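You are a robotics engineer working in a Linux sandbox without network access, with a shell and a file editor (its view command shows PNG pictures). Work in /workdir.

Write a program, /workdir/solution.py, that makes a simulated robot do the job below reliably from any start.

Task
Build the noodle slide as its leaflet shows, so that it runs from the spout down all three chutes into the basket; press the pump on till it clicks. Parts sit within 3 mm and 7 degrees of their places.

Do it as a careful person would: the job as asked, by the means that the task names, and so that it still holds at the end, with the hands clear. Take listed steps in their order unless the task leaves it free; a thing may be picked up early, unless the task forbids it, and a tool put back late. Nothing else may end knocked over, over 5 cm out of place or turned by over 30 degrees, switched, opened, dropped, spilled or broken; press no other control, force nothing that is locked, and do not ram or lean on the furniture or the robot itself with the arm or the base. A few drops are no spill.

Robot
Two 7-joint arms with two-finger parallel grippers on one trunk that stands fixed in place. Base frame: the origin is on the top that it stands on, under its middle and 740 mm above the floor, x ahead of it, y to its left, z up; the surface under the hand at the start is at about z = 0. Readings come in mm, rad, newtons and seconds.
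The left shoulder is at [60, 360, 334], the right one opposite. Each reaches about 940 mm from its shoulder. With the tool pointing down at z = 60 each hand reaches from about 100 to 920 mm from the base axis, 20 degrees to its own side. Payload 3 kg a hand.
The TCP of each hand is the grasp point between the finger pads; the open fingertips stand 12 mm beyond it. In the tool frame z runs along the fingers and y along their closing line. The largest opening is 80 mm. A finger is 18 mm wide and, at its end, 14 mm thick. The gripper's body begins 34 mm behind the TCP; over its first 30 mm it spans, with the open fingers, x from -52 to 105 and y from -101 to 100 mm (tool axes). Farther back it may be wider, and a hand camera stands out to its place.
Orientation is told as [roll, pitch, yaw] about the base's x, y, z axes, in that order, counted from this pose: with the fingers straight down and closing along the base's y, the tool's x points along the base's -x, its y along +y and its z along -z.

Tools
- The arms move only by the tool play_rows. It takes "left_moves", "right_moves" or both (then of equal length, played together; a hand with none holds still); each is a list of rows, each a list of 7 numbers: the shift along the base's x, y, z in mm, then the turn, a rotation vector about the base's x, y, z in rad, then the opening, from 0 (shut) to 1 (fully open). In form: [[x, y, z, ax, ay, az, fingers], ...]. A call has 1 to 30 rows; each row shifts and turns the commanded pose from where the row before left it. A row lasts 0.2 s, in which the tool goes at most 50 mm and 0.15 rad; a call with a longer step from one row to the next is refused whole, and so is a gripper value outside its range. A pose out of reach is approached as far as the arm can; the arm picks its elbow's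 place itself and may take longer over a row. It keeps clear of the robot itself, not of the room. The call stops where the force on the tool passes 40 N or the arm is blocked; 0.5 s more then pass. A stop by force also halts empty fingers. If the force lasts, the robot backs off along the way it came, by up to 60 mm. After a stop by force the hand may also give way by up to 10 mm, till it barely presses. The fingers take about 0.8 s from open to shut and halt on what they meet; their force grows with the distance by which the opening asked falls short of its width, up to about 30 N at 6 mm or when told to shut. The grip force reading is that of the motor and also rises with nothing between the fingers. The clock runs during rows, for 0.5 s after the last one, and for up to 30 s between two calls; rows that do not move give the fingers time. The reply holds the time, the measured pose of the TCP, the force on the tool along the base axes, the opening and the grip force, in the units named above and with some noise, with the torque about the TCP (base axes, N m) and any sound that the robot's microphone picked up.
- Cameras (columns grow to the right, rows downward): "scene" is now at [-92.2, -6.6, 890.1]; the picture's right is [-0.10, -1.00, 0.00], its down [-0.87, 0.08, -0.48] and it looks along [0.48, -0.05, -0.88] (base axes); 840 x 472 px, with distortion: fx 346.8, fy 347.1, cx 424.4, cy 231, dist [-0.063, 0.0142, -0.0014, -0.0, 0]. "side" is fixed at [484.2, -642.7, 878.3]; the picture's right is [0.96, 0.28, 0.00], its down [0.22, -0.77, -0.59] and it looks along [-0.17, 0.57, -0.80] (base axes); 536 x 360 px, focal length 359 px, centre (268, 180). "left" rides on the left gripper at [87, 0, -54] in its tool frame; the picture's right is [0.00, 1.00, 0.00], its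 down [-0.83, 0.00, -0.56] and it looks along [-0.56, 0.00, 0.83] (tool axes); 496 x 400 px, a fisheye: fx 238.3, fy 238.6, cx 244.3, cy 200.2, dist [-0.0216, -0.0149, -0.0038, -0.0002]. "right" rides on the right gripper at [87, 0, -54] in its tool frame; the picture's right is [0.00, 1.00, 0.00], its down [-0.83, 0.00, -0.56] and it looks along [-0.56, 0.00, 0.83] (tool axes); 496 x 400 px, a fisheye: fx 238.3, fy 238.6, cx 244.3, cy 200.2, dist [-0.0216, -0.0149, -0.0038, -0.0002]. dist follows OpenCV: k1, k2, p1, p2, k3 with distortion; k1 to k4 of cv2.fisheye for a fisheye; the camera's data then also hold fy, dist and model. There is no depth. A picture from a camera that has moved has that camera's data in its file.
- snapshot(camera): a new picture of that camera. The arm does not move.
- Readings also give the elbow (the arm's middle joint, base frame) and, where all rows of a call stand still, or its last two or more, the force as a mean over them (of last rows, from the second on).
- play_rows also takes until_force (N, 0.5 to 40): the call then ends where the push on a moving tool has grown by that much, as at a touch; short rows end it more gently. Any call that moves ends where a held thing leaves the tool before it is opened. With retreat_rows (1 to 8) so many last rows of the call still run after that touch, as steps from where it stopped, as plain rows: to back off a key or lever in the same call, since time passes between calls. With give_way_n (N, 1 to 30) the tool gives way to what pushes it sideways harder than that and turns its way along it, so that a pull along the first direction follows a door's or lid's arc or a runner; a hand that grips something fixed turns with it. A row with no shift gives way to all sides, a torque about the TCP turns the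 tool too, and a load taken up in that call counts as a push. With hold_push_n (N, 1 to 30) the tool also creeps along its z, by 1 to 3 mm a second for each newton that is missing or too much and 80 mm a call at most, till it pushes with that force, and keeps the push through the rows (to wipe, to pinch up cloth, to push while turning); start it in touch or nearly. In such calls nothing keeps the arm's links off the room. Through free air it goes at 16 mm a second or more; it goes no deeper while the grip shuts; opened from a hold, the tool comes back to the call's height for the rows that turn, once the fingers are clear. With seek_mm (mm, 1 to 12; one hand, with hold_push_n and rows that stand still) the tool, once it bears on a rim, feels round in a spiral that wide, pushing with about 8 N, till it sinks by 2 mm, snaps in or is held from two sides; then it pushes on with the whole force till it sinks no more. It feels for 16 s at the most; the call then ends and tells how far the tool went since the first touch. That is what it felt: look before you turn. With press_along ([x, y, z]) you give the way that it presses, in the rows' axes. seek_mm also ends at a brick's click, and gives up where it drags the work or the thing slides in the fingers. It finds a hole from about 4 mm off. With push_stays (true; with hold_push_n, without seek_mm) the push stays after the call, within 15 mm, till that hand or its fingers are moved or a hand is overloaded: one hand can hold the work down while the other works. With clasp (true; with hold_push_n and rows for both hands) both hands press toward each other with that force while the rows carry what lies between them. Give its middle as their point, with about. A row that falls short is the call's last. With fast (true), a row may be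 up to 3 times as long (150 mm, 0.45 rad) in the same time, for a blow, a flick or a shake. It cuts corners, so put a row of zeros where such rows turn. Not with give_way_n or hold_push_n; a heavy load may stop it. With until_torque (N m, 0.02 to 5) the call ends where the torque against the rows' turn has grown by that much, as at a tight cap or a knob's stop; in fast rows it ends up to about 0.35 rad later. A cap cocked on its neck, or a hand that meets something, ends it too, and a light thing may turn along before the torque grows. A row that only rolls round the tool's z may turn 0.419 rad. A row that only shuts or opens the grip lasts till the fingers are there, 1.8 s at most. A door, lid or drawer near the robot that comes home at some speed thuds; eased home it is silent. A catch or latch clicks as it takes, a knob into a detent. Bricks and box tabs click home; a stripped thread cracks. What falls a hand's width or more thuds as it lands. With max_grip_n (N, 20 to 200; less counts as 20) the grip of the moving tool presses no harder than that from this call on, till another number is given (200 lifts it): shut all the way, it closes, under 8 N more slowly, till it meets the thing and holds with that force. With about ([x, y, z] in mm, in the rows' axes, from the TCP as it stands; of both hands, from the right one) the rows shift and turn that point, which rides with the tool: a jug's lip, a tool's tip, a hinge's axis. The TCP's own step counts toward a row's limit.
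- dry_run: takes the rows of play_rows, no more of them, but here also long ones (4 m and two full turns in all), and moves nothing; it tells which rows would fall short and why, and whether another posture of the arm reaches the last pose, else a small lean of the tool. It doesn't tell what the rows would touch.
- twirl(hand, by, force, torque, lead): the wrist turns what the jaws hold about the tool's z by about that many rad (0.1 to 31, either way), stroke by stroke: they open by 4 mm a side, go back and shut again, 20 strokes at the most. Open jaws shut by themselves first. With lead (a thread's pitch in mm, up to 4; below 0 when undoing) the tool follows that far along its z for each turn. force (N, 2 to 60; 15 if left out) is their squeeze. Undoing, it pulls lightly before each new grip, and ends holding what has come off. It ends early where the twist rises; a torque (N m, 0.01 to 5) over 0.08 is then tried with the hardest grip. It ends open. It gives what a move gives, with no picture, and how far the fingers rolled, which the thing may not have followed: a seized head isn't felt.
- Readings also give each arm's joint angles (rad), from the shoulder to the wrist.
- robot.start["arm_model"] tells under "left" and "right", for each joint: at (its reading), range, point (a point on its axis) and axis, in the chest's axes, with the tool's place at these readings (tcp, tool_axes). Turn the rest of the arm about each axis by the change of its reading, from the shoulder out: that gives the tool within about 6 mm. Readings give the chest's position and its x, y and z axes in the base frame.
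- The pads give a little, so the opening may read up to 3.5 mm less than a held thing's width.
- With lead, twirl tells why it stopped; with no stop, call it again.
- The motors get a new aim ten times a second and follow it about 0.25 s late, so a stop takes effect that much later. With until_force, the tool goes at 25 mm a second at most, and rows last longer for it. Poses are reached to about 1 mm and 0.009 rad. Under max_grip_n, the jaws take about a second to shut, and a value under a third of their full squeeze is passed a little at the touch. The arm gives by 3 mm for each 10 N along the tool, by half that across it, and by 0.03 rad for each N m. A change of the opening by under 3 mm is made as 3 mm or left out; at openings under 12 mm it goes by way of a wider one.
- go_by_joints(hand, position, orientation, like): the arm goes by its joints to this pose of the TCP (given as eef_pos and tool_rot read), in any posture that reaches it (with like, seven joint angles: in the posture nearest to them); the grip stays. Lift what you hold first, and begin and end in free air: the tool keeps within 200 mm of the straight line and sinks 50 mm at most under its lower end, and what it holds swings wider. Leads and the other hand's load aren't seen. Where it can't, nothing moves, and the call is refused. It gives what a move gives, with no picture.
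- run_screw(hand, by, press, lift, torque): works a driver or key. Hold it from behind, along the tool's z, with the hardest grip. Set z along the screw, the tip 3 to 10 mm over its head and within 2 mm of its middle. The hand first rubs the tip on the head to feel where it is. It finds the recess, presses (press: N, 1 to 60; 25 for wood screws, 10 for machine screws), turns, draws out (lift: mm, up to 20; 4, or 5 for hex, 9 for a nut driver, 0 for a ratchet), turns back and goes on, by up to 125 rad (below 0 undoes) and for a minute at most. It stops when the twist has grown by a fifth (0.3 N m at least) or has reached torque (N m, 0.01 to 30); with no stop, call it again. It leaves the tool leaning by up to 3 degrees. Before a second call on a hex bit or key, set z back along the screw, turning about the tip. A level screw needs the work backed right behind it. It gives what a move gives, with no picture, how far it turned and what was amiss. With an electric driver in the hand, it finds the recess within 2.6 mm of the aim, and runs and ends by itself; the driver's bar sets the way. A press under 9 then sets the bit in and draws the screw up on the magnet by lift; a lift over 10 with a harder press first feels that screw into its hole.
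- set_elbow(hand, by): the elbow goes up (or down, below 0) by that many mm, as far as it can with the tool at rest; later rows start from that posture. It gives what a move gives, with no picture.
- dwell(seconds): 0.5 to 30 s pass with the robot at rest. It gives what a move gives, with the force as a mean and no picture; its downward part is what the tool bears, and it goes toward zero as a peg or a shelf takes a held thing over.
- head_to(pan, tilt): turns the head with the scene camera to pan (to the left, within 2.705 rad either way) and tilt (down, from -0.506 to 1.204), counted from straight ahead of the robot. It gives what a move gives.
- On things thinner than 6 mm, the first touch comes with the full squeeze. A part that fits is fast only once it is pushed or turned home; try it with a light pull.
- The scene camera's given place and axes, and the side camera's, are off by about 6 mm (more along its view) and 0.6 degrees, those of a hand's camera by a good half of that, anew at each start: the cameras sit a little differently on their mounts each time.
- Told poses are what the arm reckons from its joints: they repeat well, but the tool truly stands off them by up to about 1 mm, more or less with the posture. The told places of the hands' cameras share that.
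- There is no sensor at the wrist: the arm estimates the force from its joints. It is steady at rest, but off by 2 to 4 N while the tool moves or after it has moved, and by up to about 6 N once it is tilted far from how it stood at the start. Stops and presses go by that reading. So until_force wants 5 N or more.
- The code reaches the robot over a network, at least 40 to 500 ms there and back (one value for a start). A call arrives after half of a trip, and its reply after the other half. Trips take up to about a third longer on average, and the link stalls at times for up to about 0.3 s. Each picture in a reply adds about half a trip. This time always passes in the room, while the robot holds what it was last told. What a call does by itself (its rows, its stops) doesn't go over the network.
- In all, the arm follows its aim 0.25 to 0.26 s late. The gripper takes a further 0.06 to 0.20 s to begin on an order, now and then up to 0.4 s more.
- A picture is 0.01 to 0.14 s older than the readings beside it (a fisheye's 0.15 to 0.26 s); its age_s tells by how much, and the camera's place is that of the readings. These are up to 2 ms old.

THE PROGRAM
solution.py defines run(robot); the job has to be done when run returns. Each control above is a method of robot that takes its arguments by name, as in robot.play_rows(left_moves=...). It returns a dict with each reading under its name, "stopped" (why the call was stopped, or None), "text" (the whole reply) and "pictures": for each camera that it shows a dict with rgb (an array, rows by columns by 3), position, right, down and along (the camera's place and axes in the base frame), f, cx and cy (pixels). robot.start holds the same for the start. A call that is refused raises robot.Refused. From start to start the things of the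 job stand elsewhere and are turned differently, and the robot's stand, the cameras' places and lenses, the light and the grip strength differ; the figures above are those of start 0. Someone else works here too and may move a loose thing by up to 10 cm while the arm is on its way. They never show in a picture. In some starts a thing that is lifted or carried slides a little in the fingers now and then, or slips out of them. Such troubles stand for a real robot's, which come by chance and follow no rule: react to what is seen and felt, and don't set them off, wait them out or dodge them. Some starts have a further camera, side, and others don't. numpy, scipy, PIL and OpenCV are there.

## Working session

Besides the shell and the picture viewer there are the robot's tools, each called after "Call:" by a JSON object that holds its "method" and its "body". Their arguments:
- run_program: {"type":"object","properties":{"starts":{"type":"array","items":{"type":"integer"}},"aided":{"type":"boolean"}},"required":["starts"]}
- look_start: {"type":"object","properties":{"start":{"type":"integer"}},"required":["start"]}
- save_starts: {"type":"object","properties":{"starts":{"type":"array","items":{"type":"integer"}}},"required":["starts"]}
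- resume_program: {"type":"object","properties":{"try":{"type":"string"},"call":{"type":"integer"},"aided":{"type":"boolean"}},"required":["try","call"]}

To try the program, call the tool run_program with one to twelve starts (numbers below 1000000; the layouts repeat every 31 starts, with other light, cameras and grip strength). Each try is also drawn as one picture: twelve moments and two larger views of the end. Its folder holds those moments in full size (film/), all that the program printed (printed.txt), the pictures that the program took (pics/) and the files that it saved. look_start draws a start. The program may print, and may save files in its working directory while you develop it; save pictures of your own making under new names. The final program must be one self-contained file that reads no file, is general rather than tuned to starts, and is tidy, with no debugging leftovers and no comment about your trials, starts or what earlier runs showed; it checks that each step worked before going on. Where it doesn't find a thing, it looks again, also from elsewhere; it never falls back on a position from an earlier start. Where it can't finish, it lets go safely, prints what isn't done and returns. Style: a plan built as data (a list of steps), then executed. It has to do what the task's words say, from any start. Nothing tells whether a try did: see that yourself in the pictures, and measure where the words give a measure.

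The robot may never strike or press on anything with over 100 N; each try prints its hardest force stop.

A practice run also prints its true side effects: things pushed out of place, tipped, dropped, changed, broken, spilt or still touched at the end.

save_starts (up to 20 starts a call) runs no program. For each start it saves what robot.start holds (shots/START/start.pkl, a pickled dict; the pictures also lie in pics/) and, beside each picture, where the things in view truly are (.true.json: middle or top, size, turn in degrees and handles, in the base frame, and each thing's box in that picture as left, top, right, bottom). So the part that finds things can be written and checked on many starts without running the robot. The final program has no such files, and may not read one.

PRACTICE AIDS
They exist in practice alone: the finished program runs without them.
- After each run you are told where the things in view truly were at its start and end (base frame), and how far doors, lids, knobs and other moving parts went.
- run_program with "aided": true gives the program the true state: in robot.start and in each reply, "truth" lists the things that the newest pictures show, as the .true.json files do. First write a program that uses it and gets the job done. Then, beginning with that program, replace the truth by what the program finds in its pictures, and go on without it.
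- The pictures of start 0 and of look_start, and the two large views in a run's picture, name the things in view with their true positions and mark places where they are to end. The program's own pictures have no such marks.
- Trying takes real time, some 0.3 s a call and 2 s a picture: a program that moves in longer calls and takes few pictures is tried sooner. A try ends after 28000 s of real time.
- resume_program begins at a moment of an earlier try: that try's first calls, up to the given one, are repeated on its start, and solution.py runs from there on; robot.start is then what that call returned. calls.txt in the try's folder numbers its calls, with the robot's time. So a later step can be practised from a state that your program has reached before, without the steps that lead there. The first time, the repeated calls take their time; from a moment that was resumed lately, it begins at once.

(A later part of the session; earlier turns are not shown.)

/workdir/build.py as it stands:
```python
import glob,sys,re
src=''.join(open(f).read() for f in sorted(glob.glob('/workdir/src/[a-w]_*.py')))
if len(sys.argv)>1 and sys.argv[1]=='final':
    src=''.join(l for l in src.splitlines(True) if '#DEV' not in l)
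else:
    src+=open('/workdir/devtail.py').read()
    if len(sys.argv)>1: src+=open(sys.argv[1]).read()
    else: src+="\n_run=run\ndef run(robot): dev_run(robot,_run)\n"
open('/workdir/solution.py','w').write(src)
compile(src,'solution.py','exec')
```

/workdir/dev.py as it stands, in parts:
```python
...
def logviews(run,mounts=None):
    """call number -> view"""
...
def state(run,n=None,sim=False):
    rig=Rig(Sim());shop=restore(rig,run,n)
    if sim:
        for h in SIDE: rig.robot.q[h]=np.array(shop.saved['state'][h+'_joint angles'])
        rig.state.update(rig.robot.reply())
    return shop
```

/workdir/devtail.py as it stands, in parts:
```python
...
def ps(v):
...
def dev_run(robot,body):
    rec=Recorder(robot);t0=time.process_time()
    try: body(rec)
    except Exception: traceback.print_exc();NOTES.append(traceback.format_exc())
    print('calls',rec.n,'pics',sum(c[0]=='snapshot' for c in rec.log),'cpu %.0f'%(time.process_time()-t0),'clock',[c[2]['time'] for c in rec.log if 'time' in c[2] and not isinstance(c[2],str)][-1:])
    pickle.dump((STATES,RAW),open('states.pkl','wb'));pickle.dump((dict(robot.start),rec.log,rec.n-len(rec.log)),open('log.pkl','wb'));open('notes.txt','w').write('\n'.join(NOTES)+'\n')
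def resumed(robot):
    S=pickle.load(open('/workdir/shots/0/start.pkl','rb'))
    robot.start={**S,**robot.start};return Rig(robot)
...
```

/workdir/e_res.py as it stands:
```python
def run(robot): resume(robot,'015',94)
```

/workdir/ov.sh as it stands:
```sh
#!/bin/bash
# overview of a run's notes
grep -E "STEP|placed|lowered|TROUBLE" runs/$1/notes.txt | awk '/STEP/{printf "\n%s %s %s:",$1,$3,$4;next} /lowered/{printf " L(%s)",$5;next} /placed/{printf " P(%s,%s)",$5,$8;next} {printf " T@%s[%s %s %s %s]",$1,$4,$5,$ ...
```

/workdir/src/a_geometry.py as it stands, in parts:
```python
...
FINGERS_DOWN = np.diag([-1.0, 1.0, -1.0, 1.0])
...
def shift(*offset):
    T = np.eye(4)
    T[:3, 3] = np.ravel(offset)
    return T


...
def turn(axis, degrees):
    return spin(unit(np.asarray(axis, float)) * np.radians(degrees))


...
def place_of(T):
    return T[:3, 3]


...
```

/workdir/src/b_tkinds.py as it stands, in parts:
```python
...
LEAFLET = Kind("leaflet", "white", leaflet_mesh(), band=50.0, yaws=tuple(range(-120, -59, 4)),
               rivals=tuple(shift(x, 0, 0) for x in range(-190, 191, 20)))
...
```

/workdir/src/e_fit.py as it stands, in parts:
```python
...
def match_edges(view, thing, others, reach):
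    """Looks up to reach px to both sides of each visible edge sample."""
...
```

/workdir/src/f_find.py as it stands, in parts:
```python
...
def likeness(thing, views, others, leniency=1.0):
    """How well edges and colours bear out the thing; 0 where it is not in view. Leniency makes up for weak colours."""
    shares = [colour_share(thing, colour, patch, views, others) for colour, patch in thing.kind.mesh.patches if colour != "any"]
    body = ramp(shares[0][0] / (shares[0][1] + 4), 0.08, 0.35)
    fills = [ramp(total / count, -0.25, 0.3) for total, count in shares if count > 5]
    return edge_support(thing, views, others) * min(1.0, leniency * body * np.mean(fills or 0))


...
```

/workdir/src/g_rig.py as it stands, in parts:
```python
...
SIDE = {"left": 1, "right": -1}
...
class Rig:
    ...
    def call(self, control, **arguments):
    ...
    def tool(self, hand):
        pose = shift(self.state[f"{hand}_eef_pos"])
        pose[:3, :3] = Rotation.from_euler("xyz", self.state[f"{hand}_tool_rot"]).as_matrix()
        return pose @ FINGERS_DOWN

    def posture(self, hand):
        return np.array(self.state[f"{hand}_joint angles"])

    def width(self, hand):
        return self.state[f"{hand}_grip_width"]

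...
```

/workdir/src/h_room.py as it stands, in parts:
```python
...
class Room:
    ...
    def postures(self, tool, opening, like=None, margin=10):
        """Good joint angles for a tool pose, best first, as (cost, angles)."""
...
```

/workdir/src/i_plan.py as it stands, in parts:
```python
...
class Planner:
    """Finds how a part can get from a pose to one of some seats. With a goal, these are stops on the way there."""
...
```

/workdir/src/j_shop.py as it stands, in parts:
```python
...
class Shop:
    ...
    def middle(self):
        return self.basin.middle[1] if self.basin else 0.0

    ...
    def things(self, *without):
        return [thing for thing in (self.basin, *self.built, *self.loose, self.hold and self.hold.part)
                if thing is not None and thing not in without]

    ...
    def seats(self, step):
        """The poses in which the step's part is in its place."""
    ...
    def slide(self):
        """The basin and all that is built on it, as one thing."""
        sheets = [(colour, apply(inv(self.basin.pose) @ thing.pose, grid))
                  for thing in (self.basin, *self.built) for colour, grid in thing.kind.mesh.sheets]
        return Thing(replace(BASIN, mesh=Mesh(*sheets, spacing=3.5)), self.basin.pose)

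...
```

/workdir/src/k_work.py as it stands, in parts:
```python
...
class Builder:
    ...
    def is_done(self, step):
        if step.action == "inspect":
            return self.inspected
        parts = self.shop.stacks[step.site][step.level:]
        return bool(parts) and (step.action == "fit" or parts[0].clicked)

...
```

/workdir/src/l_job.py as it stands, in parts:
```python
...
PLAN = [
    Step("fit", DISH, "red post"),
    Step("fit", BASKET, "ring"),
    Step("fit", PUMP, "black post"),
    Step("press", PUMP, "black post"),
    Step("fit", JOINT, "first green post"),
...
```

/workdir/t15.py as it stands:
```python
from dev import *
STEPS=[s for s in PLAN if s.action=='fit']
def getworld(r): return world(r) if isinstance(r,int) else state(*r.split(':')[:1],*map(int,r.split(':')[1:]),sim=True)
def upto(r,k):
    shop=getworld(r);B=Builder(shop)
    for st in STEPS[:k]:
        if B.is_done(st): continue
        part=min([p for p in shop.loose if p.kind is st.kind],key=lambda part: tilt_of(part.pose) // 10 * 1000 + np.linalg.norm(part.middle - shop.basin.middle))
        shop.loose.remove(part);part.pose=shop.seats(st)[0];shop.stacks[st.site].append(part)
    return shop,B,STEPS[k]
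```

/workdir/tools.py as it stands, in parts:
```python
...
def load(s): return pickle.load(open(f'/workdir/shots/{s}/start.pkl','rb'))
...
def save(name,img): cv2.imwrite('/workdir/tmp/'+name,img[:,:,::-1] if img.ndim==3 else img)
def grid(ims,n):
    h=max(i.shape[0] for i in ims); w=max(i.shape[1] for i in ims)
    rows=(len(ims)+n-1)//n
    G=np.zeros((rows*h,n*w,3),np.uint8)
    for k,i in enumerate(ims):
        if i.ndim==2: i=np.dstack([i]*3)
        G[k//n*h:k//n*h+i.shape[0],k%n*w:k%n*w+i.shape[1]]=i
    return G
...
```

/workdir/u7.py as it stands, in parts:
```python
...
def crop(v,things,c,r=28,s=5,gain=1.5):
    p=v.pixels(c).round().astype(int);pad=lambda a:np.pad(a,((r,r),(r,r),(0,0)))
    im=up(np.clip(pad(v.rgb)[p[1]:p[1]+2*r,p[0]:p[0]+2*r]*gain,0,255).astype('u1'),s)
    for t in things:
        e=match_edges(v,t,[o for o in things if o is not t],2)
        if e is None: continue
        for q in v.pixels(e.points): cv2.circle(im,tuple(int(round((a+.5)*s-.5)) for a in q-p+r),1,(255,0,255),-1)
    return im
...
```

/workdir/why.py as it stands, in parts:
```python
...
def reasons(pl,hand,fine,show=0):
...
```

View /workdir/tmp/a.png

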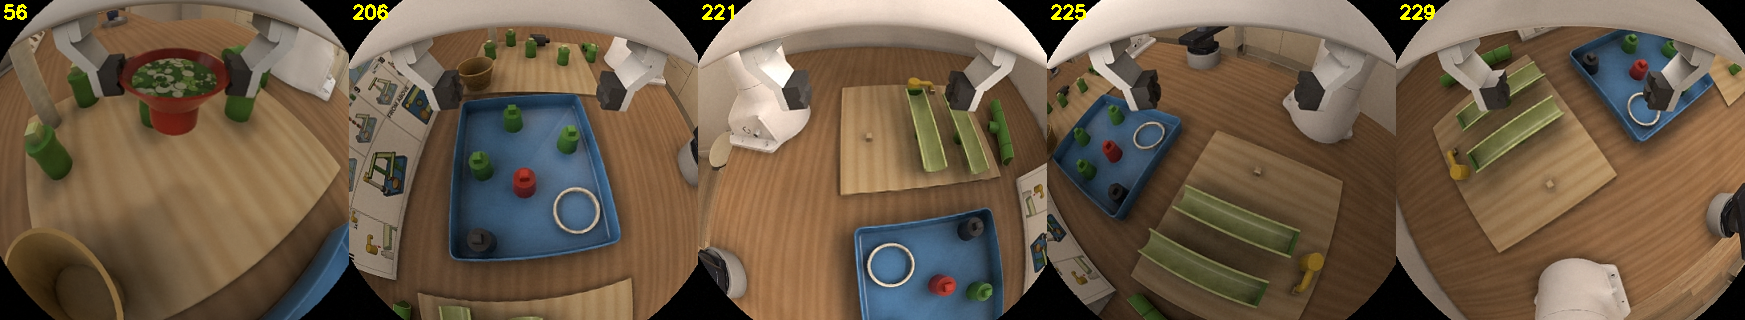

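```bash
cd /workdir && export OMP_NUM_THREADS=1 OPENBLAS_NUM_THREADS=1; ./ov.sh 022_start99 | cut -c1-200; ./ov.sh 022_start102 | cut -c1-260; ./ov.sh 022_start104 | cut -c1-200; cat > w4.py <<'EOF'
from why import *
for r,k in eval(sys.argv[1]):
    shop=getworld(r);st=[s for s in PLAN if not Builder(shop).is_done(s)][0]
    for part in [p for p in shop.loose if p.kind is st.kind]:
        print(r,st,ps(part.pose),part.middle.round(),[(p.kind.name,p.middle.round().tolist()) for p in shop.things(part) if np.linalg.norm(p.middle-part.middle)<130])
        pl=Planner(shop,part,part.pose,shop.seats(st))
        for hand in SIDE: print('  ',hand,reasons(pl,hand,True,k))
        keep=shop.loose;shop.loose=[p for p in keep if p is part or p.kind is LEAFLET];pl=Planner(shop,part,part.pose,shop.seats(st))
        for hand in SIDE: print('   alone',hand,reasons(pl,hand,True,k))
        shop.loose=keep
    if not [p for p in shop.loose if p.kind is st.kind]: print(r,'none loose')
EOF
for r in 98 99 100 102 104; do grep STEP runs/022_start$r/notes.txt | tail -1; done
```

```text
49 fit dish: L(8.3) P(0.8|0.1,0.43) P(1.0|0.1,0.60)
94 fit basket: T@102[fingers did not get]
114 fit basket: T@116[basket is not where]
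127 fit basket: L(-0.4) P(-0.3|-0.3,0.40)
143 fit pump: T@149[pump is not where]
159 fit pump: L(1.5) P(0.4|0.3,0.32)
191 press pump:
198 fit joint: L(0.5) P(0.2|-0.1,0.32)
219 fit chute: L(0.1) P(-0.0|0.3,0.49)
236 fit joint: L(12.7) P(1.7|-0.2,0.37) P(3.1|0.3,0.47)
260 fit joint: T@267[fingers did not get]
281 fit joint: T@293[right hand finds no]
293 fit joint: L(0.7) P(1.1|-0.0,0.36)
316 fit chute: L(8.8) P(0.3|-0.1,0.00) P(1.0|0.1,0.00) T@342[chute has slipped out]
354 fit chute: L(-0.3) P(-0.1|-0.1,0.44)
376 fit joint: T@389[right hand finds no]
389 fit joint: L(11.7) P(0.1|-0.0,0.26) P(0.4|0.0,0.33)
416 fit joint: L(0.9) P(0.5|-0.3,0.32)
452 fit joint: L(1.3) P(1.3|0.1,0.30)
481 fit chute: T@481[chute can be taken]
496 fit chute: T@496[chute can be taken]
508 fit chute: T@508[chute can be taken]
518 fit chute: T@518[chute can be taken]
531 fit chute: T@531[chute can be taken]
543 fit chute: T@543[chute can be taken]
554 fit chute: T@554[chute can be taken]
567 fit chute: T@567[chute can be taken]
579 fit chute: T@579[chute can be taken]
589 fit chute: T@589[chute can be taken]

49 fit dish: L(1.1) P(0.7|0.7,0.48)
74 fit basket: L(-0.6) P(-0.8|0.2,0.31)
94 fit pump: T@100[pump is not where]
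118 fit pump: L(0.9) P(-0.1|-0.5,0.21)
155 press pump:
166 fit joint: L(0.6) P(0.6|-0.5,0.30)
185 fit chute: L(-0.2) P(-0.6|0.2,0.50)
203 fit joint: T@209[joint is not where]
221 fit joint: L(13.7) P(1.6|-0.1,0.26) P(4.0|0.0,0.36) T@242[joint is not in]
256 fit joint: L(1.7)
299 fit joint: T@309[joint did not get]
319 fit joint: L(-0.1)
340 fit joint: T@348[fingers did not get]
361 fit joint: T@363[joint is not where]
374 fit joint:
374 fit joint: T@378[joint is not where]
390 fit joint: T@392[joint is not where]
402 fit joint: L(13.5) P(0.9|-0.4,0.22) P(-0.2|-0.5,0.26)
437 fit chute: L(-0.2) P(-0.3|0.5,0.50)
456 fit joint: T@467[right hand ended 478]
485 fit joint: L(12.8) P(0.9|0.2,0.23) P(0.7|0.1,0.29)
522 fit joint: L(1.4)
548 fit joint: L(0.9) P(0.9|0.1,0.29)
580 fit joint: T@580[joint can be taken]
595 fit joint: T@595[joint can be taken]
605 fit joint: T@605[joint can be taken]
617 fit joint: T@617[joint can be taken]
629 fit joint: T@629[joint can be taken]
641 fit joint: T@641[joint can be taken]
655 fit joint: T@655[joint can be taken]
667 fit joint: T@667[joint can be taken]
678 fit joint: T@678[joint can be taken]
690 fit joint: T@690[joint can be taken]

49 fit dish: L(12.2) P(1.0|0.4,0.41) P(1.0|0.1,0.61)
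80 fit basket: L(-0.1) P(-0.5|-0.1,0.36)
100 fit pump: T@106[pump is not where]
121 fit pump: L(2.0) P(-0.5|-1.0,0.25)
155 press pump:
162 fit joint: L(12.0) P(0.8|-0.3,0.30) P(0.7|-0.5,0.31)
188 fit chute: L(0.2) P(-0.0|-0.4,0.53)
206 fit joint: L(1.2) P(0.9|0.2,0.30)
227 fit joint: L(0.5) P(0.4|-0.4,0.30)
247 fit chute: L(-0.3) P(-0.6|-0.1,0.51)
268 fit joint: T@277[left hand ended 192]
291 fit joint: L(11.4) P(-0.0|-0.1,0.26) P(0.2|-0.3,0.35)
314 fit joint: L(0.8) P(1.3|0.0,0.30)
334 fit joint: L(0.7) P(0.7|-0.5,0.27)
364 fit chute: L(-0.4) P(-0.1|-0.1,0.49)
382 fit riser: T@393[right hand ended 485]
406 fit riser: L(1.1)
454 fit riser: L(0.9) P(1.2|-0.0,0.51)
469 fit spout: T@481[right hand ended 221]
494 fit spout: T@494[spout can be taken]
506 fit spout: T@506[spout can be taken]
520 fit spout: T@520[spout can be taken]
530 fit spout: T@530[spout can be taken]
538 fit spout: T@538[spout can be taken]
548 fit spout: T@548[spout can be taken]
558 fit spout: T@558[spout can be taken]
568 fit spout: T@568[spout can be taken]
581 fit spout: T@581[spout can be taken]
206 STEP fit pump (black post) 0
589 STEP fit chute (third green post) 3
232 STEP fit pump (black post) 0
690 STEP fit joint (third green post) 2
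581 STEP fit spout (black post) 2
```

```bash
cd /workdir && export OMP_NUM_THREADS=1 OPENBLAS_NUM_THREADS=1; python w4.py "[('022_start98:135',0),('022_start99:481',0),('022_start100:113',0),('022_start102:580',0),('022_start104:494',2)]"
```

```text
022_start98:135 fit pump (black post) (272.0 -319.9 29.8 y60.8 t91.9) [ 300. -310.   29.] [('joint', [273.0, -272.0, 36.0]), ('joint', [205.0, -315.0, 36.0]), ('joint', [265.0, -338.0, 36.0]), ('joint', [219.0, -218.0, 36.0])]
   left {'floor': 1402, 'gap': 486, 'self': 14}
   right {'floor': 1402, 'gap': 486, 'self': 14}
   alone left {'floor': 1402, 'ok lean45': 15, 'ok lean30': 3, 'links': 108, 'follow': 17, 'ok lean90': 109, 'ok lean75': 100, 'ok lean60': 92, 'ok lean105': 37, 'self': 14, 'noIK': 5}
   alone right {'floor': 1402, 'ok lean45': 15, 'ok lean30': 3, 'noIK': 66, 'links': 99, 'follow': 171, 'ok lean75': 31, 'ok lean60': 87, 'ascent': 7, 'self': 14, 'ok lean90': 7}
022_start99:481 fit chute (third green post) (372.2 -12.0 10.1 y-90.5 t28.3) [364.  -3.  32.] [('basin', [378.0, 106.0, 24.0]), ('joint', [307.0, 69.0, 63.0]), ('chute', [307.0, 68.0, 102.0]), ('joint', [393.0, 15.0, 63.0]), ('joint', [393.0, 16.0, 105.0]), ('chute', [395.0, 16.0, 144.0])]
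   left {'floor': 104, 'gap': 224, 'self': 4}
   right {'floor': 104, 'gap': 224, 'self': 4}
   alone left {'floor': 104, 'gap': 224, 'self': 4}
   alone right {'floor': 104, 'gap': 224, 'self': 4}
022_start100:113 fit pump (black post) (243.4 -361.3 28.7 y147.8 t90.4) [ 218. -347.   28.] [('joint', [266.0, -292.0, 36.0]), ('joint', [244.0, -419.0, 36.0])]
   left {'floor': 1437, 'links': 177, 'gap': 270, 'ok lean90': 3, 'follow': 2, 'ok lean105': 3, 'self': 12, 'noIK': 2}
   right {'floor': 1437, 'noIK': 91, 'gap': 270, 'links': 92, 'ascent': 3, 'follow': 1, 'self': 12}
   alone left {'floor': 1437, 'links': 315, 'noIK': 62, 'follow': 14, 'ok lean105': 38, 'ok lean90': 26, 'ok lean75': 1, 'self': 12, 'ok lean120': 1}
   alone right {'floor': 1437, 'noIK': 153, 'links': 263, 'follow': 18, 'ok lean120': 6, 'ok lean135': 12, 'ascent': 4, 'self': 12, 'ok lean90': 1}
022_start102:580 fit joint (third green post) (309.1 181.7 26.3 y81.8 t68.4) [314. 207.  37.] [('basin', [339.0, 152.0, 25.0]), ('dish', [331.0, 122.0, 53.0]), ('joint', [410.0, 188.0, 64.0]), ('chute', [410.0, 190.0, 103.0]), ('joint', [324.0, 244.0, 64.0]), ('joint', [324.0, 244.0, 106.0]), ('chute', [323.0, 243.0, 145.0]), ('joint', [269.0, 156.0, 64.0]), ('joint', [269.0, 156.0, 106.0])]
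   left {'floor': 1048, 'gap': 727, 'self': 17}
   right {'floor': 1048, 'gap': 727, 'self': 17}
   alone left {'floor': 1048, 'gap': 727, 'self': 17}
   alone right {'floor': 1048, 'gap': 727, 'self': 17}
022_start104:494 fit spout (black post) (121.7 234.5 15.6 y170.3 t92.0) [104. 251.  11.] []
     (120.7 242.3 20.1 y93.5 t15.0) lean 105 [ 1.8   0.44 -0.5   2.82 -2.85 -0.13 -0.48] slack 0.01 cloud -4(l4@[ 39.  39. 300.]) floor 98 bnd 240 far 247(l4-f1) own -16(b0) handfar 365(b8) 
     (121.3 243.0 17.2 y92.4 t13.0) lean 105 [ 1.51  0.34 -0.7   3.04 -1.8  -0.07 -2.06] slack 0.00 cloud 58(l4@[275. 140. 112.]) floor 97 bnd 307 far 327(l3-f2) own -14(b0) handfar 366(b8) 
   left {'floor': 467, 'self': 7, 'noIK': 28, 'links': 38}
     (120.7 241.4 20.7 y94.0 t21.8) lean 112 [ 0.81  0.81  0.57  2.01 -1.57  0.35  1.01] slack 0.92 cloud 47(l4@[ 48.  27. 180.]) floor 94 bnd 322 far 24(l6-f0) own 361(b8) handfar -8(b1) 
     (121.3 242.8 17.1 y92.4 t20.5) lean 112 [ 1.23  0.71  0.13  2.12 -0.7  -0.03  0.4 ] slack 0.54 cloud 0(l4@[ 48.  27. 240.]) floor 91 bnd 328 far 27(l6-f0) own 361(b10) handfar -6(b0) 
   right {'floor': 467, 'self': 7, 'links': 66}
     (120.7 242.3 20.1 y93.5 t15.0) lean 105 [ 1.8   0.44 -0.5   2.82 -2.85 -0.13 -0.48] slack 0.01 cloud -4(l4@[ 39.  39. 300.]) floor 98 bnd 240 far 247(l4-f1) own -16(b0) handfar 365(b8) 
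     (121.3 243.0 17.2 y92.4 t13.0) lean 105 [ 1.51  0.34 -0.7   3.04 -1.8  -0.07 -2.06] slack 0.00 cloud 58(l4@[275. 140. 112.]) floor 97 bnd 307 far 327(l3-f2) own -14(b0) handfar 366(b8) 
   alone left {'floor': 467, 'self': 7, 'noIK': 28, 'links': 38}
     (120.7 241.4 20.7 y94.0 t21.8) lean 112 [ 0.81  0.81  0.57  2.01 -1.57  0.35  1.01] slack 0.92 cloud 47(l4@[ 48.  27. 180.]) floor 94 bnd 322 far 24(l6-f0) own 361(b8) handfar -8(b1) 
     (121.3 242.8 17.1 y92.4 t20.5) lean 112 [ 1.23  0.71  0.13  2.12 -0.7  -0.03  0.4 ] slack 0.54 cloud 0(l4@[ 48.  27. 240.]) floor 91 bnd 328 far 27(l6-f0) own 361(b10) handfar -6(b0) 
   alone right {'floor': 467, 'self': 7, 'links': 66}
```

```bash
cd /workdir && awk '$1>=203 && $1<=600' runs/022_start102/notes.txt | grep -v "basin seen" | cut -c1-140 | sed -n 1,140p
```

```text
203    placed <-0.4 -0.1 -0.6|0.2 0.1 0.8> 0.50
203 STEP fit joint (second green post) 0
203 pick right (302.4 -177.7 8.1 y-62.6 t0.0) (302.4 -177.7 43.6 y27.4 t0.0) 0.00
209    loose seen <-0.3 0.4 0.3|-0.9 -0.5 0.1> 0.00 1.03
209 TROUBLE the joint is not where it was
221 joint (309.1 181.7 26.3 y81.8 t68.4) 0.39 2
221 STEP fit joint (second green post) 0
221 pick right (249.4 -276.4 8.1 y-6.5 t0.0) (250.4 -276.0 43.3 y23.5 t30.0) 30.00
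224    loose seen <0.6 -0.4 1.3|0.1 -0.5 -0.6> 0.37 0.63
224 joint (249.6 -276.7 8.0 y-7.3 t0.0) 0.33 6
227    gripped joint 29.70 <0.3 0.8 1.2|-0.0 -0.2 0.3> [1.5 0.1 -0.5]
229    held seen <0.8 0.8 -1.5|0.1 -0.2 -0.3> 0.34 1
229 deliver right (321.2 244.2 68.0 y-150.3 t30.0)
232    held seen <-0.3 -0.0 0.3|-0.8 -0.2 1.6> 0.27 24
235    stop: stopped in row 7 (right hand): the force on the tool changed by as much as was asked; the 
235    lowered [1.2 0.2 13.7 0.1 -0.2 0.0] [-0.4 -0.3 -0.1]
239    placed <-0.9 0.6 1.6|-0.1 -1.4 -0.1> 0.26
242    placed <-0.1 0.1 4.0|0.0 -0.1 1.1> 0.36
242 TROUBLE the joint is not in its place
256 joint (383.4 -133.3 16.7 y-69.8 t62.4) 0.39 2
256 STEP fit joint (second green post) 0
256 effort 1
256 pick left (271.6 -29.0 13.8 y78.8 t57.9) (272.0 -22.0 20.5 y-92.9 t32.1) 90.00
260    loose seen <0.4 -0.7 -0.3|0.2 0.5 -1.2> 0.35 0.91
260 joint (271.9 -29.0 13.6 y75.6 t58.1) 0.33 6
263    gripped joint 28.80 <0.3 -0.1 -0.7|-0.1 0.3 0.1> [-1.0 -0.1 1.1]
265    held seen <0.8 -0.0 0.4|1.3 -0.3 0.5> 0.35 1
265 hand over (300.0 -70.0 230.0 y145.2 t52.3) (315.5 -81.5 248.4 y170.7 t52.3)
269    held seen <-0.8 -0.3 0.4|-1.7 -1.3 0.0> 0.23 108
272    gripped joint 29.70 <-0.0 -0.4 0.3|0.2 0.1 0.2> [-1.2 1.3 -0.5]
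274    blind climb left (251.6 -42.5 273.0 y145.3 t51.9) [1.1 -0.4 0.1 2.7 -1.6 0.5 -1.1]
278    held seen <1.1 -0.3 -0.7|0.7 0.2 2.8> 0.34 1
278 deliver right (459.3 -87.9 42.8 y-145.6 t15.1)
279 aside (460.0 -87.4 8.1 y0.0 t0.0)
285    stop: stopped in row 15 (right hand): the force on the tool changed by as much as was asked; the
285    lowered [0.2 -0.2 1.7 0.1 -0.2 -0.1] [-0.4 0.7 -0.8]
299 joint (459.2 -88.0 8.0 y-88.1 t0.0) 0.32 4
299 STEP fit joint (second green post) 0
299 pick right (459.2 -88.0 8.0 y-88.1 t0.0) (459.2 -88.0 43.5 y16.9 t0.0) 0.00
301    loose seen <0.6 0.0 0.6|0.0 -0.2 -0.4> 0.31 0.53
301 joint (459.4 -88.3 8.1 y-87.8 t0.0) 0.30 5
304    gripped joint 29.70 <-0.3 1.1 0.3|0.1 -0.0 -0.2> [-0.4 1.3 -0.4]
306    held seen <0.5 1.1 -1.5|0.3 0.1 -0.8> 0.31 24
306 deliver right (323.8 243.8 70.1 y13.4 t0.3)
308    held seen <1.2 -0.0 -1.0|0.5 4.0 -1.6> 0.24 108
309    stop: stopped in row 4 (right hand): the force on the tool passed its limit at 47 N (the reading
309 TROUBLE the joint did not get over its place
319 STEP fit joint (second green post) 0
321 deliver right (462.0 -86.3 40.9 y14.8 t4.2)
322 aside (460.0 -87.0 8.1 y-87.8 t0.0)
328    stop: stopped in row 14 (right hand): the force on the tool changed by as much as was asked; the
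328    lowered [0.2 0.1 -0.1 -0.1 0.1 0.0] [-0.3 -0.2 -1.6]
340 joint (329.8 337.1 30.9 y-96.7 t112.0) 0.39 3
340 STEP fit joint (second green post) 0
340 effort 1
340 pick left (383.4 -133.3 16.7 y-69.8 t62.4) (381.1 -140.4 22.9 y-107.4 t27.6) 90.00
345    loose seen <0.2 -1.3 -0.5|0.1 -0.2 0.6> 0.23 1.35
345 joint (382.1 -134.9 14.4 y-72.6 t61.9) 0.27 3
347    stop: stopped in row 13 (left hand): the force on the tool changed by as much as was asked; the 
347    gripped joint 43.70 <0.1 0.2 -3.1|-0.1 -0.1 -0.2> [0.3 -0.4 1.5]
348 TROUBLE the fingers did not get hold of the joint
361 STEP fit joint (second green post) 0
361 effort 1
361 pick right (382.1 -134.9 14.4 y-72.6 t61.9) (379.9 -141.6 20.3 y72.1 t43.1) 105.00
363    loose seen <0.4 -0.7 -0.3|3.1 2.1 0.8> 0.05 0.96
363 TROUBLE the joint is not where it was
374 joint (323.6 245.5 37.9 y-92.3 t2.4) 0.31 3
374 STEP fit joint (second green post) 0
374 STEP fit joint (second green post) 1
374 effort 1
374 pick left (329.8 337.1 30.9 y-96.7 t112.0) (327.4 329.5 29.2 y-107.3 t23.0) 135.00
378    loose seen <1.3 -0.3 -0.1|-0.0 0.1 -0.1> 0.00 1.36
378 TROUBLE the joint is not where it was
390 joint (468.8 -122.9 4.0 y86.9 t0.0) 0.58 2
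390 STEP fit joint (second green post) 1
390 pick right (468.8 -122.9 4.0 y86.9 t0.0) (468.8 -122.9 39.5 y56.9 t0.0) 0.00
392    loose seen <-0.1 0.2 -0.0|0.2 0.9 0.4> 0.00 0.32
392 TROUBLE the joint is not where it was
402 joint (372.3 -159.9 23.2 y-146.5 t90.4) 0.30 5
402 STEP fit joint (second green post) 1
402 effort 1
402 pick left (372.3 -159.9 23.2 y-146.5 t90.4) (369.0 -168.8 25.2 y-110.3 t0.4) 90.00
407    loose seen <-0.9 0.4 -0.7|0.2 -0.2 1.2> 0.38 0.83
407 joint (372.8 -159.8 23.3 y-146.9 t90.2) 0.30 6
410    gripped joint 28.80 <-0.3 0.3 0.8|-0.0 0.2 0.2> [0.2 -1.6 0.2]
412    held seen <0.8 0.2 -0.7|-2.9 -0.2 -0.5> 0.45 1
412 hand over (400.0 270.0 230.0 y-120.7 t44.8) (391.0 254.5 247.4 y49.1 t44.8)
418    held seen <0.1 0.0 -0.2|-0.1 -0.6 -0.2> 0.31 24
421    gripped joint 30.00 <-1.0 0.3 -0.4|0.1 0.0 -0.4> [-1.4 1.5 0.2]
425    held seen <1.3 0.2 -2.8|0.2 -0.5 0.3> 0.33 24
425 deliver right (325.7 246.5 112.3 y20.9 t0.5)
427    held seen <-0.1 -0.0 0.2|0.1 0.3 0.5> 0.29 24
430    stop: stopped in row 7 (right hand): the force on the tool changed by as much as was asked; the 
430    lowered [0.1 0.1 13.5 -0.0 -0.2 -0.2] [0.1 -0.6 -2.4]
434    placed <-0.2 0.7 0.9|-0.4 0.1 0.0> 0.22
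437    placed <0.0 0.5 -0.2|-0.5 -0.1 0.3> 0.26
437 STEP fit chute (second green post) 2
437 pick left (217.5 419.3 8.1 y-42.1 t0.0) (262.6 378.5 45.8 y-42.1 t35.0) 35.00
442    loose seen <0.2 0.2 -0.2|-0.6 -0.3 0.0> 0.50 0.49
442 chute (217.8 419.5 8.2 y-42.1 t0.0) 0.41 6
445    gripped chute 38.90 <-0.4 -0.2 -0.3|-0.2 0.2 0.1> [-1.4 -1.0 0.3]
447    held seen <0.2 -0.3 -0.3|-0.6 -0.2 -0.0> 0.42 1
447 deliver left (384.6 241.5 157.8 y-1.9 t35.4)
449    held seen <-0.2 0.0 0.1|0.1 0.0 0.0> 0.48 1
453    lowered [-0.3 0.2 -0.2 0.2 0.1 0.3] [-1.7 -0.6 3.2]
456    placed <-0.3 -0.2 -0.3|0.5 -0.3 0.2> 0.50
456 STEP fit joint (third green post) 0
456 effort 3
456 pick right (189.8 -271.2 15.5 y-131.0 t89.5) (182.1 -270.1 17.3 y-8.2 t45.5) 135.00
461    loose seen <0.0 -0.2 -0.6|0.1 0.1 -1.3> 0.26 0.68
461 joint (190.4 -271.1 15.6 y-132.4 t89.8) 0.26 6
464    gripped joint 29.40 <0.2 0.5 -0.5|0.4 -0.3 -0.1> [-0.7 0.2 -1.4]
466    held seen <0.2 0.9 -0.9|4.9 -1.0 4.8> 0.30 24
466 hand over (400.0 270.0 230.0 y-129.5 t113.4) (425.3 277.5 237.5 y103.2 t113.4)
467    stop: stopped in row 11 (right hand): the held thing left the tool; the commanded pose is now th
467 TROUBLE the right hand ended 478 mm and 166 degrees short (stopped in row 11 (right hand): the held thing left the tool; the commanded p
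485 joint (340.5 -181.4 23.3 y-25.0 t89.2) 0.28 4
485 STEP fit joint (third green post) 0
485 effort 1
485 pick left (340.5 -181.4 23.3 y-25.0 t89.2) (349.4 -178.2 25.4 y19.8 t0.8) 90.00
488    loose seen <-0.4 -0.6 -0.4|0.2 1.2 1.0> 0.37 0.67
488 joint (340.4 -181.5 23.6 y-25.1 t90.0) 0.30 5
491    gripped joint 28.80 <-0.5 -0.2 1.1|0.0 -0.3 -0.0> [-0.8 -0.5 0.9]
493    held seen <0.2 -0.3 -0.4|-2.8 0.1 0.4> 0.42 1
493 hand over (400.0 270.0 230.0 y-119.6 t45.2) (390.8 254.2 247.5 y-101.7 t45.2)
499    held seen <-0.8 -0.0 1.3|-3.0 0.3 0.4> 0.30 24
502    gripped joint 29.40 <0.1 0.2 0.6|0.0 -0.0 0.0> [-2.2 3.1 -1.2]
506    held seen <1.0 0.1 -1.5|0.6 -0.2 0.3> 0.31 24
506 deliver right (269.9 158.0 70.3 y56.6 t0.6)
509    held seen <0.0 0.0 -0.1|-0.1 0.3 -2.4> 0.29 24
515    stop: stopped in row 6 (right hand): the force on the tool changed by as much as was asked; the 
515    lowered [0.2 0.3 12.8 -0.3 0.3 -0.3] [-1.9 0.3 -1.3]
519    placed <0.5 -0.1 0.9|0.2 -0.1 -0.1> 0.23
522    placed <0.3 -0.4 0.7|0.1 -0.2 -0.7> 0.29
522 STEP fit joint (third green post) 1
522 effort a
522 pick right (516.3 -246.4 16.4 y34.6 t90.3) (526.3 -246.0 18.3 y-177.8 t15.3) 75.00
524    loose seen <0.6 -0.2 1.1|1.1 -0.3 -0.0> 0.35 1.39
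524 joint (516.9 -246.3 15.5 y33.6 t90.8) 0.28 6
527    gripped joint 28.80 <-0.4 0.2 0.7|-0.2 -0.0 -0.2> [-1.9 2.4 -3.3]
```

```bash
cd /workdir && export OMP_NUM_THREADS=1 OPENBLAS_NUM_THREADS=1; cat t35.py; cat > w5.py <<'EOF'
from dev import *
V=logviews(sys.argv[1]);ims=[];ms=[]
for i in eval(sys.argv[2]):
    im=V[i].rgb.astype('u1')[::-1,::-1][:,30:-30].copy();cv2.putText(im,str(i),(3,18),0,.6,(255,255,0),2);ims.append(im)
    m=(np.stack([V[i].colours[c] for c in sys.argv[3].split(',')],-1)*255).astype('u1')[::-1,::-1][:,30:-30].copy();ms.append(m)
save('a.png',grid(ims+ms,len(ims)))
EOF
python w5.py 022_start102 "[209,224,378,392]" white,green,blue; grep -c . runs/022_start102/calls.txt; grep snapshot runs/022_start102/calls.txt | awk '$1>200 && $1<260{printf $1" "}'
```

```text
from dev import *
def draw(v,things,scale=1):
    im=v.rgb.astype('u1').copy()
    im=up(im,scale) if scale!=1 else im
    for t in things:
        e=match_edges(v,t,[o for o in things if o is not t],2)
        if e is None: continue
        for p in v.pixels(e.points):
            cv2.circle(im,tuple(int(round((c+.5)*scale-.5)) for c in p),0,(255,0,255),-1)
    return im
if __name__=='__main__':
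    shop=state('018',49);print([(t.kind.name,ps(t.pose)) for t in shop.loose if t.kind in(LEAFLET,RISER)])
    V=logviews('018',shop.rig.mounts);V={k:v for k,v in V.items() if k<=49};print(list(V))
    r=[t for t in shop.loose if t.kind is RISER][0]
    vs=nearest_views(list(V.values()),r.middle,4)
    save('a.png',grid([draw(v,shop.things()) for v in vs],2))
702
203 209 213 215 219 224 229 232 239 242 246 250 254 
```

View /workdir/tmp/a.png

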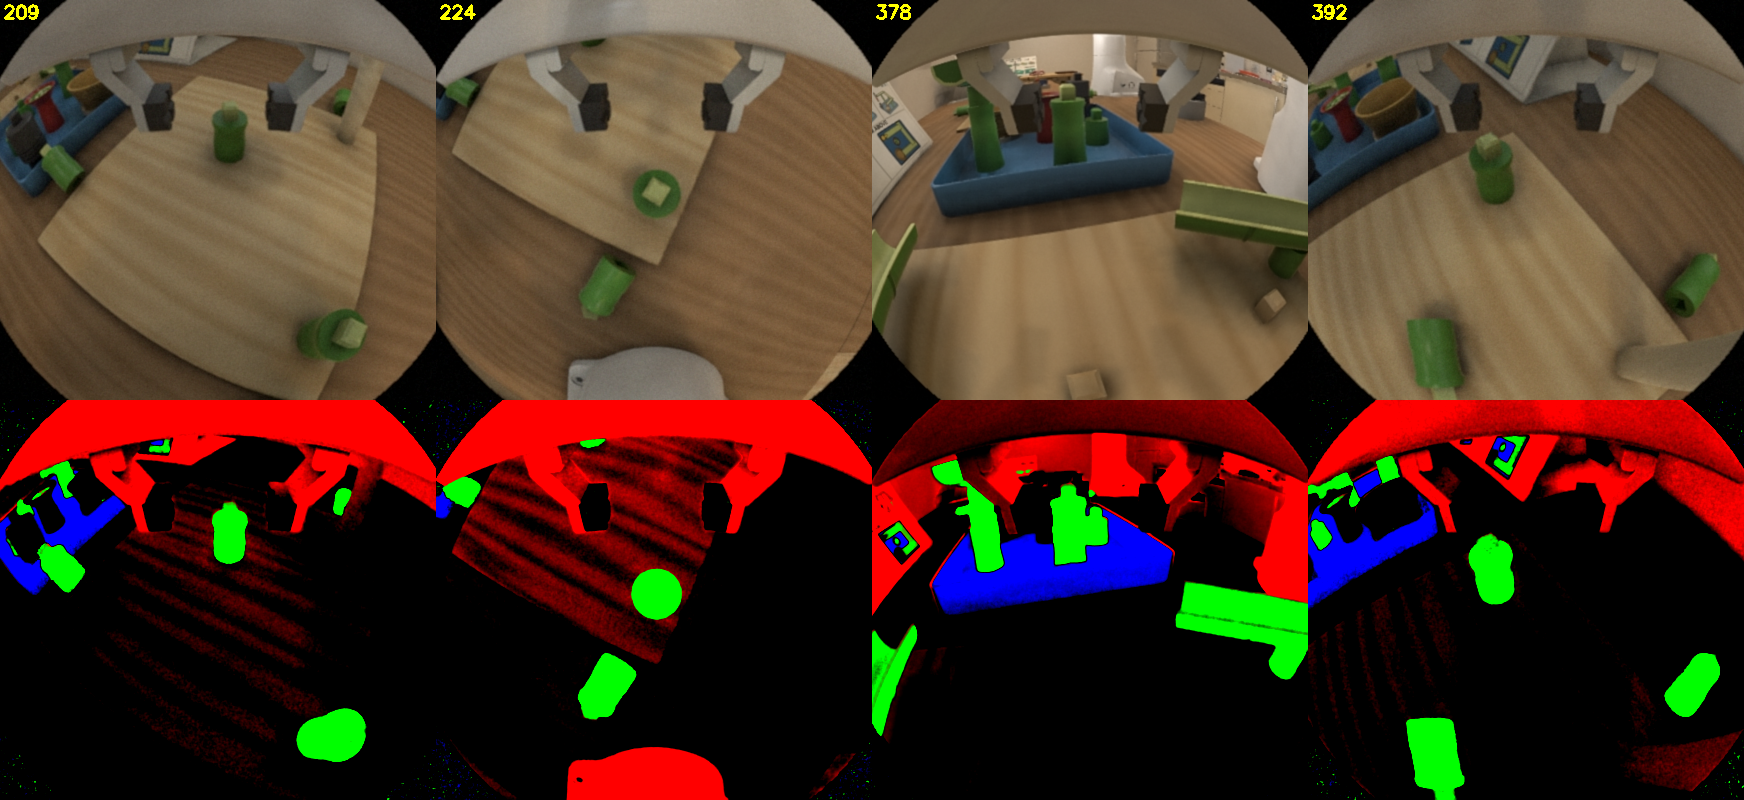

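```bash
cd /workdir && export OMP_NUM_THREADS=1 OPENBLAS_NUM_THREADS=1; cat u7.py | head -20; cat > w6.py <<'EOF'
from t35 import *
from u7 import crop
ims=[]
for n,p in eval(sys.argv[2]):
    shop=state(sys.argv[1],n);t=min(shop.loose,key=lambda t:np.linalg.norm(place_of(t.pose)[:2]-p));o=shop.things(t)
    print(n,ps(t.pose),[(round(np.linalg.norm(v.eye-t.middle)),round(likeness(t,[v],o),2),round(getattr(match_edges(v,t,o,2),'length',np.zeros(1)).sum())) for v in t.views])
    for v in t.views[:3]: ims.append(crop(v,[t],t.middle,60,3,1.3))
save('a.png',grid(ims,5))
EOF
python w6.py 022_start102 "[(221,(309,181)),(256,(383,-133)),(340,(329,337)),(390,(468,-122))]"
```

```text
from t35 import *
def crop(v,things,c,r=28,s=5,gain=1.5):
    p=v.pixels(c).round().astype(int);pad=lambda a:np.pad(a,((r,r),(r,r),(0,0)))
    im=up(np.clip(pad(v.rgb)[p[1]:p[1]+2*r,p[0]:p[0]+2*r]*gain,0,255).astype('u1'),s)
    for t in things:
        e=match_edges(v,t,[o for o in things if o is not t],2)
        if e is None: continue
        for q in v.pixels(e.points): cv2.circle(im,tuple(int(round((a+.5)*s-.5)) for a in q-p+r),1,(255,0,255),-1)
    return im
if __name__=='__main__':
  ims=[]
  for run,n in (('020_start35',97),('020_start58',167),('020_start67',98)):
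    shop=state(run,{97:91,167:164,98:93}[n]);V=logviews(run,shop.rig.mounts);p=[t for t in shop.loose if t.kind is PUMP][0]
    ims+=[crop(v,[p],p.middle) for v in p.views[:5]]+[crop(V[n],[p],p.middle,70,2)]
  save('a.png',grid(ims,6))
221 (309.1 181.7 26.3 y81.8 t68.4) [(420, np.float64(0.0), 0), (456, np.float64(0.39), 47)]
256 (383.4 -133.3 16.7 y-69.8 t62.4) [(480, np.float64(0.4), 132), (595, np.float64(0.0), 23)]
340 (329.8 337.1 30.9 y-96.7 t112.0) [(507, np.float64(0.0), 12), (559, np.float64(0.43), 34), (649, np.float64(0.0), 13)]
390 (468.8 -122.9 4.0 y86.9 t0.0) [(592, np.float64(0.0), 0), (707, np.float64(0.58), 24)]
```

View /workdir/tmp/a.png

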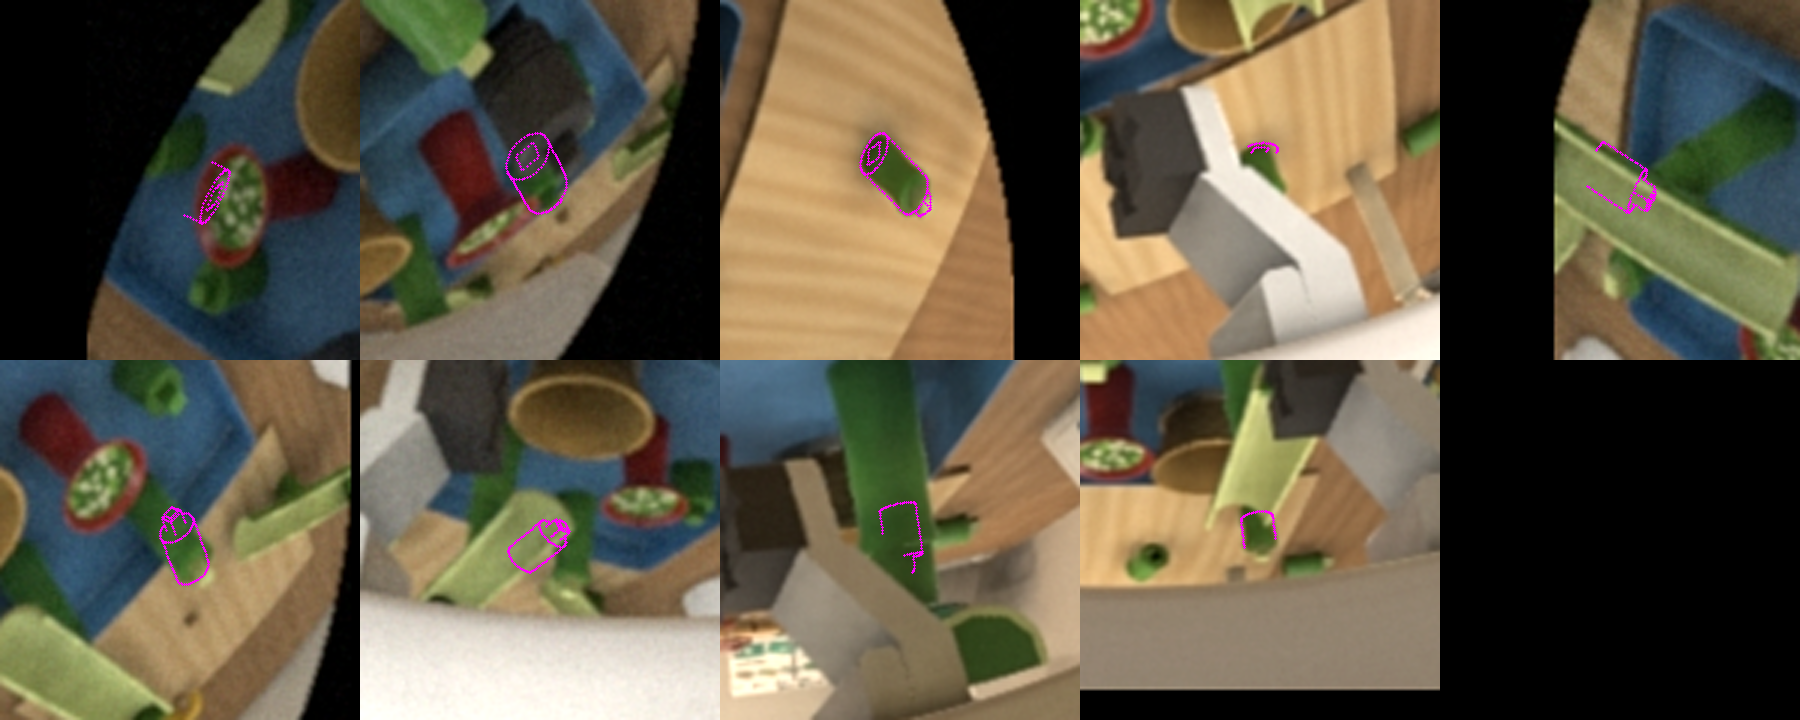

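```bash
cd /workdir && python - <<'EOF'
import json,glob
B={}
for f in sorted(glob.glob('shots/*/pics/*.true.json')):
    s=int(f.split('/')[1]);d=json.load(open(f));d=d if isinstance(d,list) else d.get('things',d)
    for t in d:
        if 'board' in t['name'] or 'basin' in t['name']: B.setdefault(s,{})[t['name'][:7]]=(t.get('middle'),t.get('size'),t.get('turn',t.get('turned')))
for s in sorted(B): print(s,B[s])
EOF
```

```text
0 {'noodle ': (None, [270.0, 220.0, 50.0], None), 'bamboo ': (None, [270.0, 310.0, 22.0], None)}
1 {'noodle ': (None, [270.0, 220.0, 50.0], None)}
2 {'noodle ': (None, [270.0, 220.0, 50.0], None), 'chute b': (None, [270.0, 310.0, 22.0], None)}
3 {'noodle ': (None, [270.0, 220.0, 50.0], None)}
4 {'noodle ': (None, [270.0, 220.0, 50.0], None)}
5 {'noodle ': (None, [270.0, 220.0, 50.0], None)}
6 {'noodle ': (None, [270.0, 220.0, 50.0], None), 'bamboo ': (None, [270.0, 310.0, 22.0], None)}
7 {'noodle ': (None, [270.0, 220.0, 50.0], None), 'bamboo ': (None, [270.0, 310.0, 22.0], None)}
8 {'noodle ': (None, [270.0, 220.0, 50.0], None), 'chute b': (None, [270.0, 310.0, 22.0], None)}
9 {'noodle ': (None, [270.0, 220.0, 50.0], None)}
10 {'noodle ': (None, [270.0, 220.0, 50.0], None)}
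11 {'noodle ': (None, [270.0, 220.0, 50.0], None)}
12 {'noodle ': (None, [270.0, 220.0, 50.0], None)}
13 {'noodle ': (None, [270.0, 220.0, 50.0], None)}
14 {'noodle ': (None, [270.0, 220.0, 50.0], None)}
15 {'noodle ': (None, [270.0, 220.0, 50.0], None)}
16 {'noodle ': (None, [270.0, 220.0, 50.0], None)}
17 {'noodle ': (None, [270.0, 220.0, 50.0], None)}
18 {'noodle ': (None, [270.0, 220.0, 50.0], None)}
19 {'noodle ': (None, [270.0, 220.0, 50.0], None)}
20 {'noodle ': (None, [270.0, 220.0, 50.0], None)}
21 {'noodle ': (None, [270.0, 220.0, 50.0], None)}
22 {'noodle ': (None, [270.0, 220.0, 50.0], None)}
23 {'noodle ': (None, [270.0, 220.0, 50.0], None)}
24 {'noodle ': (None, [270.0, 220.0, 50.0], None)}
25 {'noodle ': (None, [270.0, 220.0, 50.0], None)}
26 {'noodle ': (None, [270.0, 220.0, 50.0], None)}
27 {'noodle ': (None, [270.0, 220.0, 50.0], None)}
28 {'noodle ': (None, [270.0, 220.0, 50.0], None), 'bamboo ': (None, [270.0, 310.0, 22.0], None)}
29 {'noodle ': (None, [270.0, 220.0, 50.0], None), 'bamboo ': (None, [270.0, 310.0, 22.0], None)}
30 {'noodle ': (None, [270.0, 220.0, 50.0], None)}
```

View /workdir/start0/pics/000_scene.png

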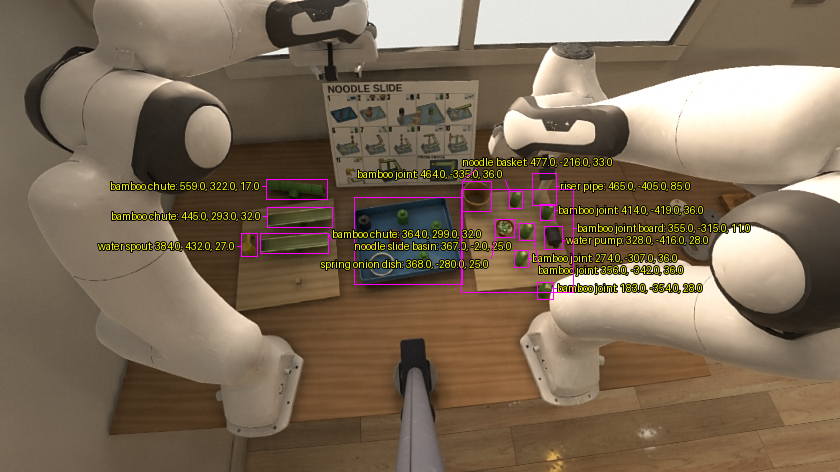

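```bash
cd /workdir && cat res.sh; cat > e_unwind.py <<'EOF'

def body(rec):
    rig=resumed(rec);h='right';rig.asked[h]=0
    def show(tag): print(tag,ps(rig.tool(h)),rig.posture(h).round(2),rig.state[h+'_elbow'],rig.width(h))
    def go(tag,T,like=None):
        k={} if like is None else {'like':list(like)}
        try: rig.call('go_by_joints',hand=h,position=place_of(T).tolist(),orientation=Rotation.from_matrix((T@FINGERS_DOWN)[:3,:3]).as_euler('xyz').tolist(),**k);show(tag)
        except Trouble as e: print(tag,e)
    show('start');T=rig.tool(h);arm=rig.arms[h]
    nat=lambda T: arm.postures(T,(0.0,))[0][0,0]
    print(nat(T))
    go('same nat',T,nat(T))
    if abs(rig.posture(h)[2])>1.5:
        r=rig.call('set_elbow',hand=h,by=300);show('elbow up');print(r['text'][:300])
        T=rig.tool(h);go('same nat',T,nat(T))
    if abs(rig.posture(h)[2])>1.5:
        rig.slide(h,shift(150,0,0)@rig.tool(h));show('out')
        r=rig.call('set_elbow',hand=h,by=300);show('elbow up')
        T=rig.tool(h);go('same nat',T,nat(T))
    if abs(rig.posture(h)[2])>1.5:
        rig.slide(h,shift(100,0,0)@rig.tool(h));show('out')
        r=rig.call('set_elbow',hand=h,by=300);show('elbow up')
        T=rig.tool(h);go('same nat',T,nat(T))
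    R=shift(380,-450,450)@FINGERS_DOWN
    go('rest nolike',R);go('rest like',R,nat(R))
    R=shift(450,-100,400)@turn(Z,90)@FINGERS_DOWN;go('far like',R,nat(R))
    R=shift(380,-450,450)@turn(Z,-120)@turn(Y,40)@FINGERS_DOWN;go('tilt like',R,nat(R))
def run(robot): dev_run(robot,body)
EOF
python build.py e_unwind.py
```

```text
#!/bin/bash
# res.sh RUN CALL
echo "def run(robot): resume(robot,'$1',$2$3)" > e_res.py; python build.py e_res.py
```

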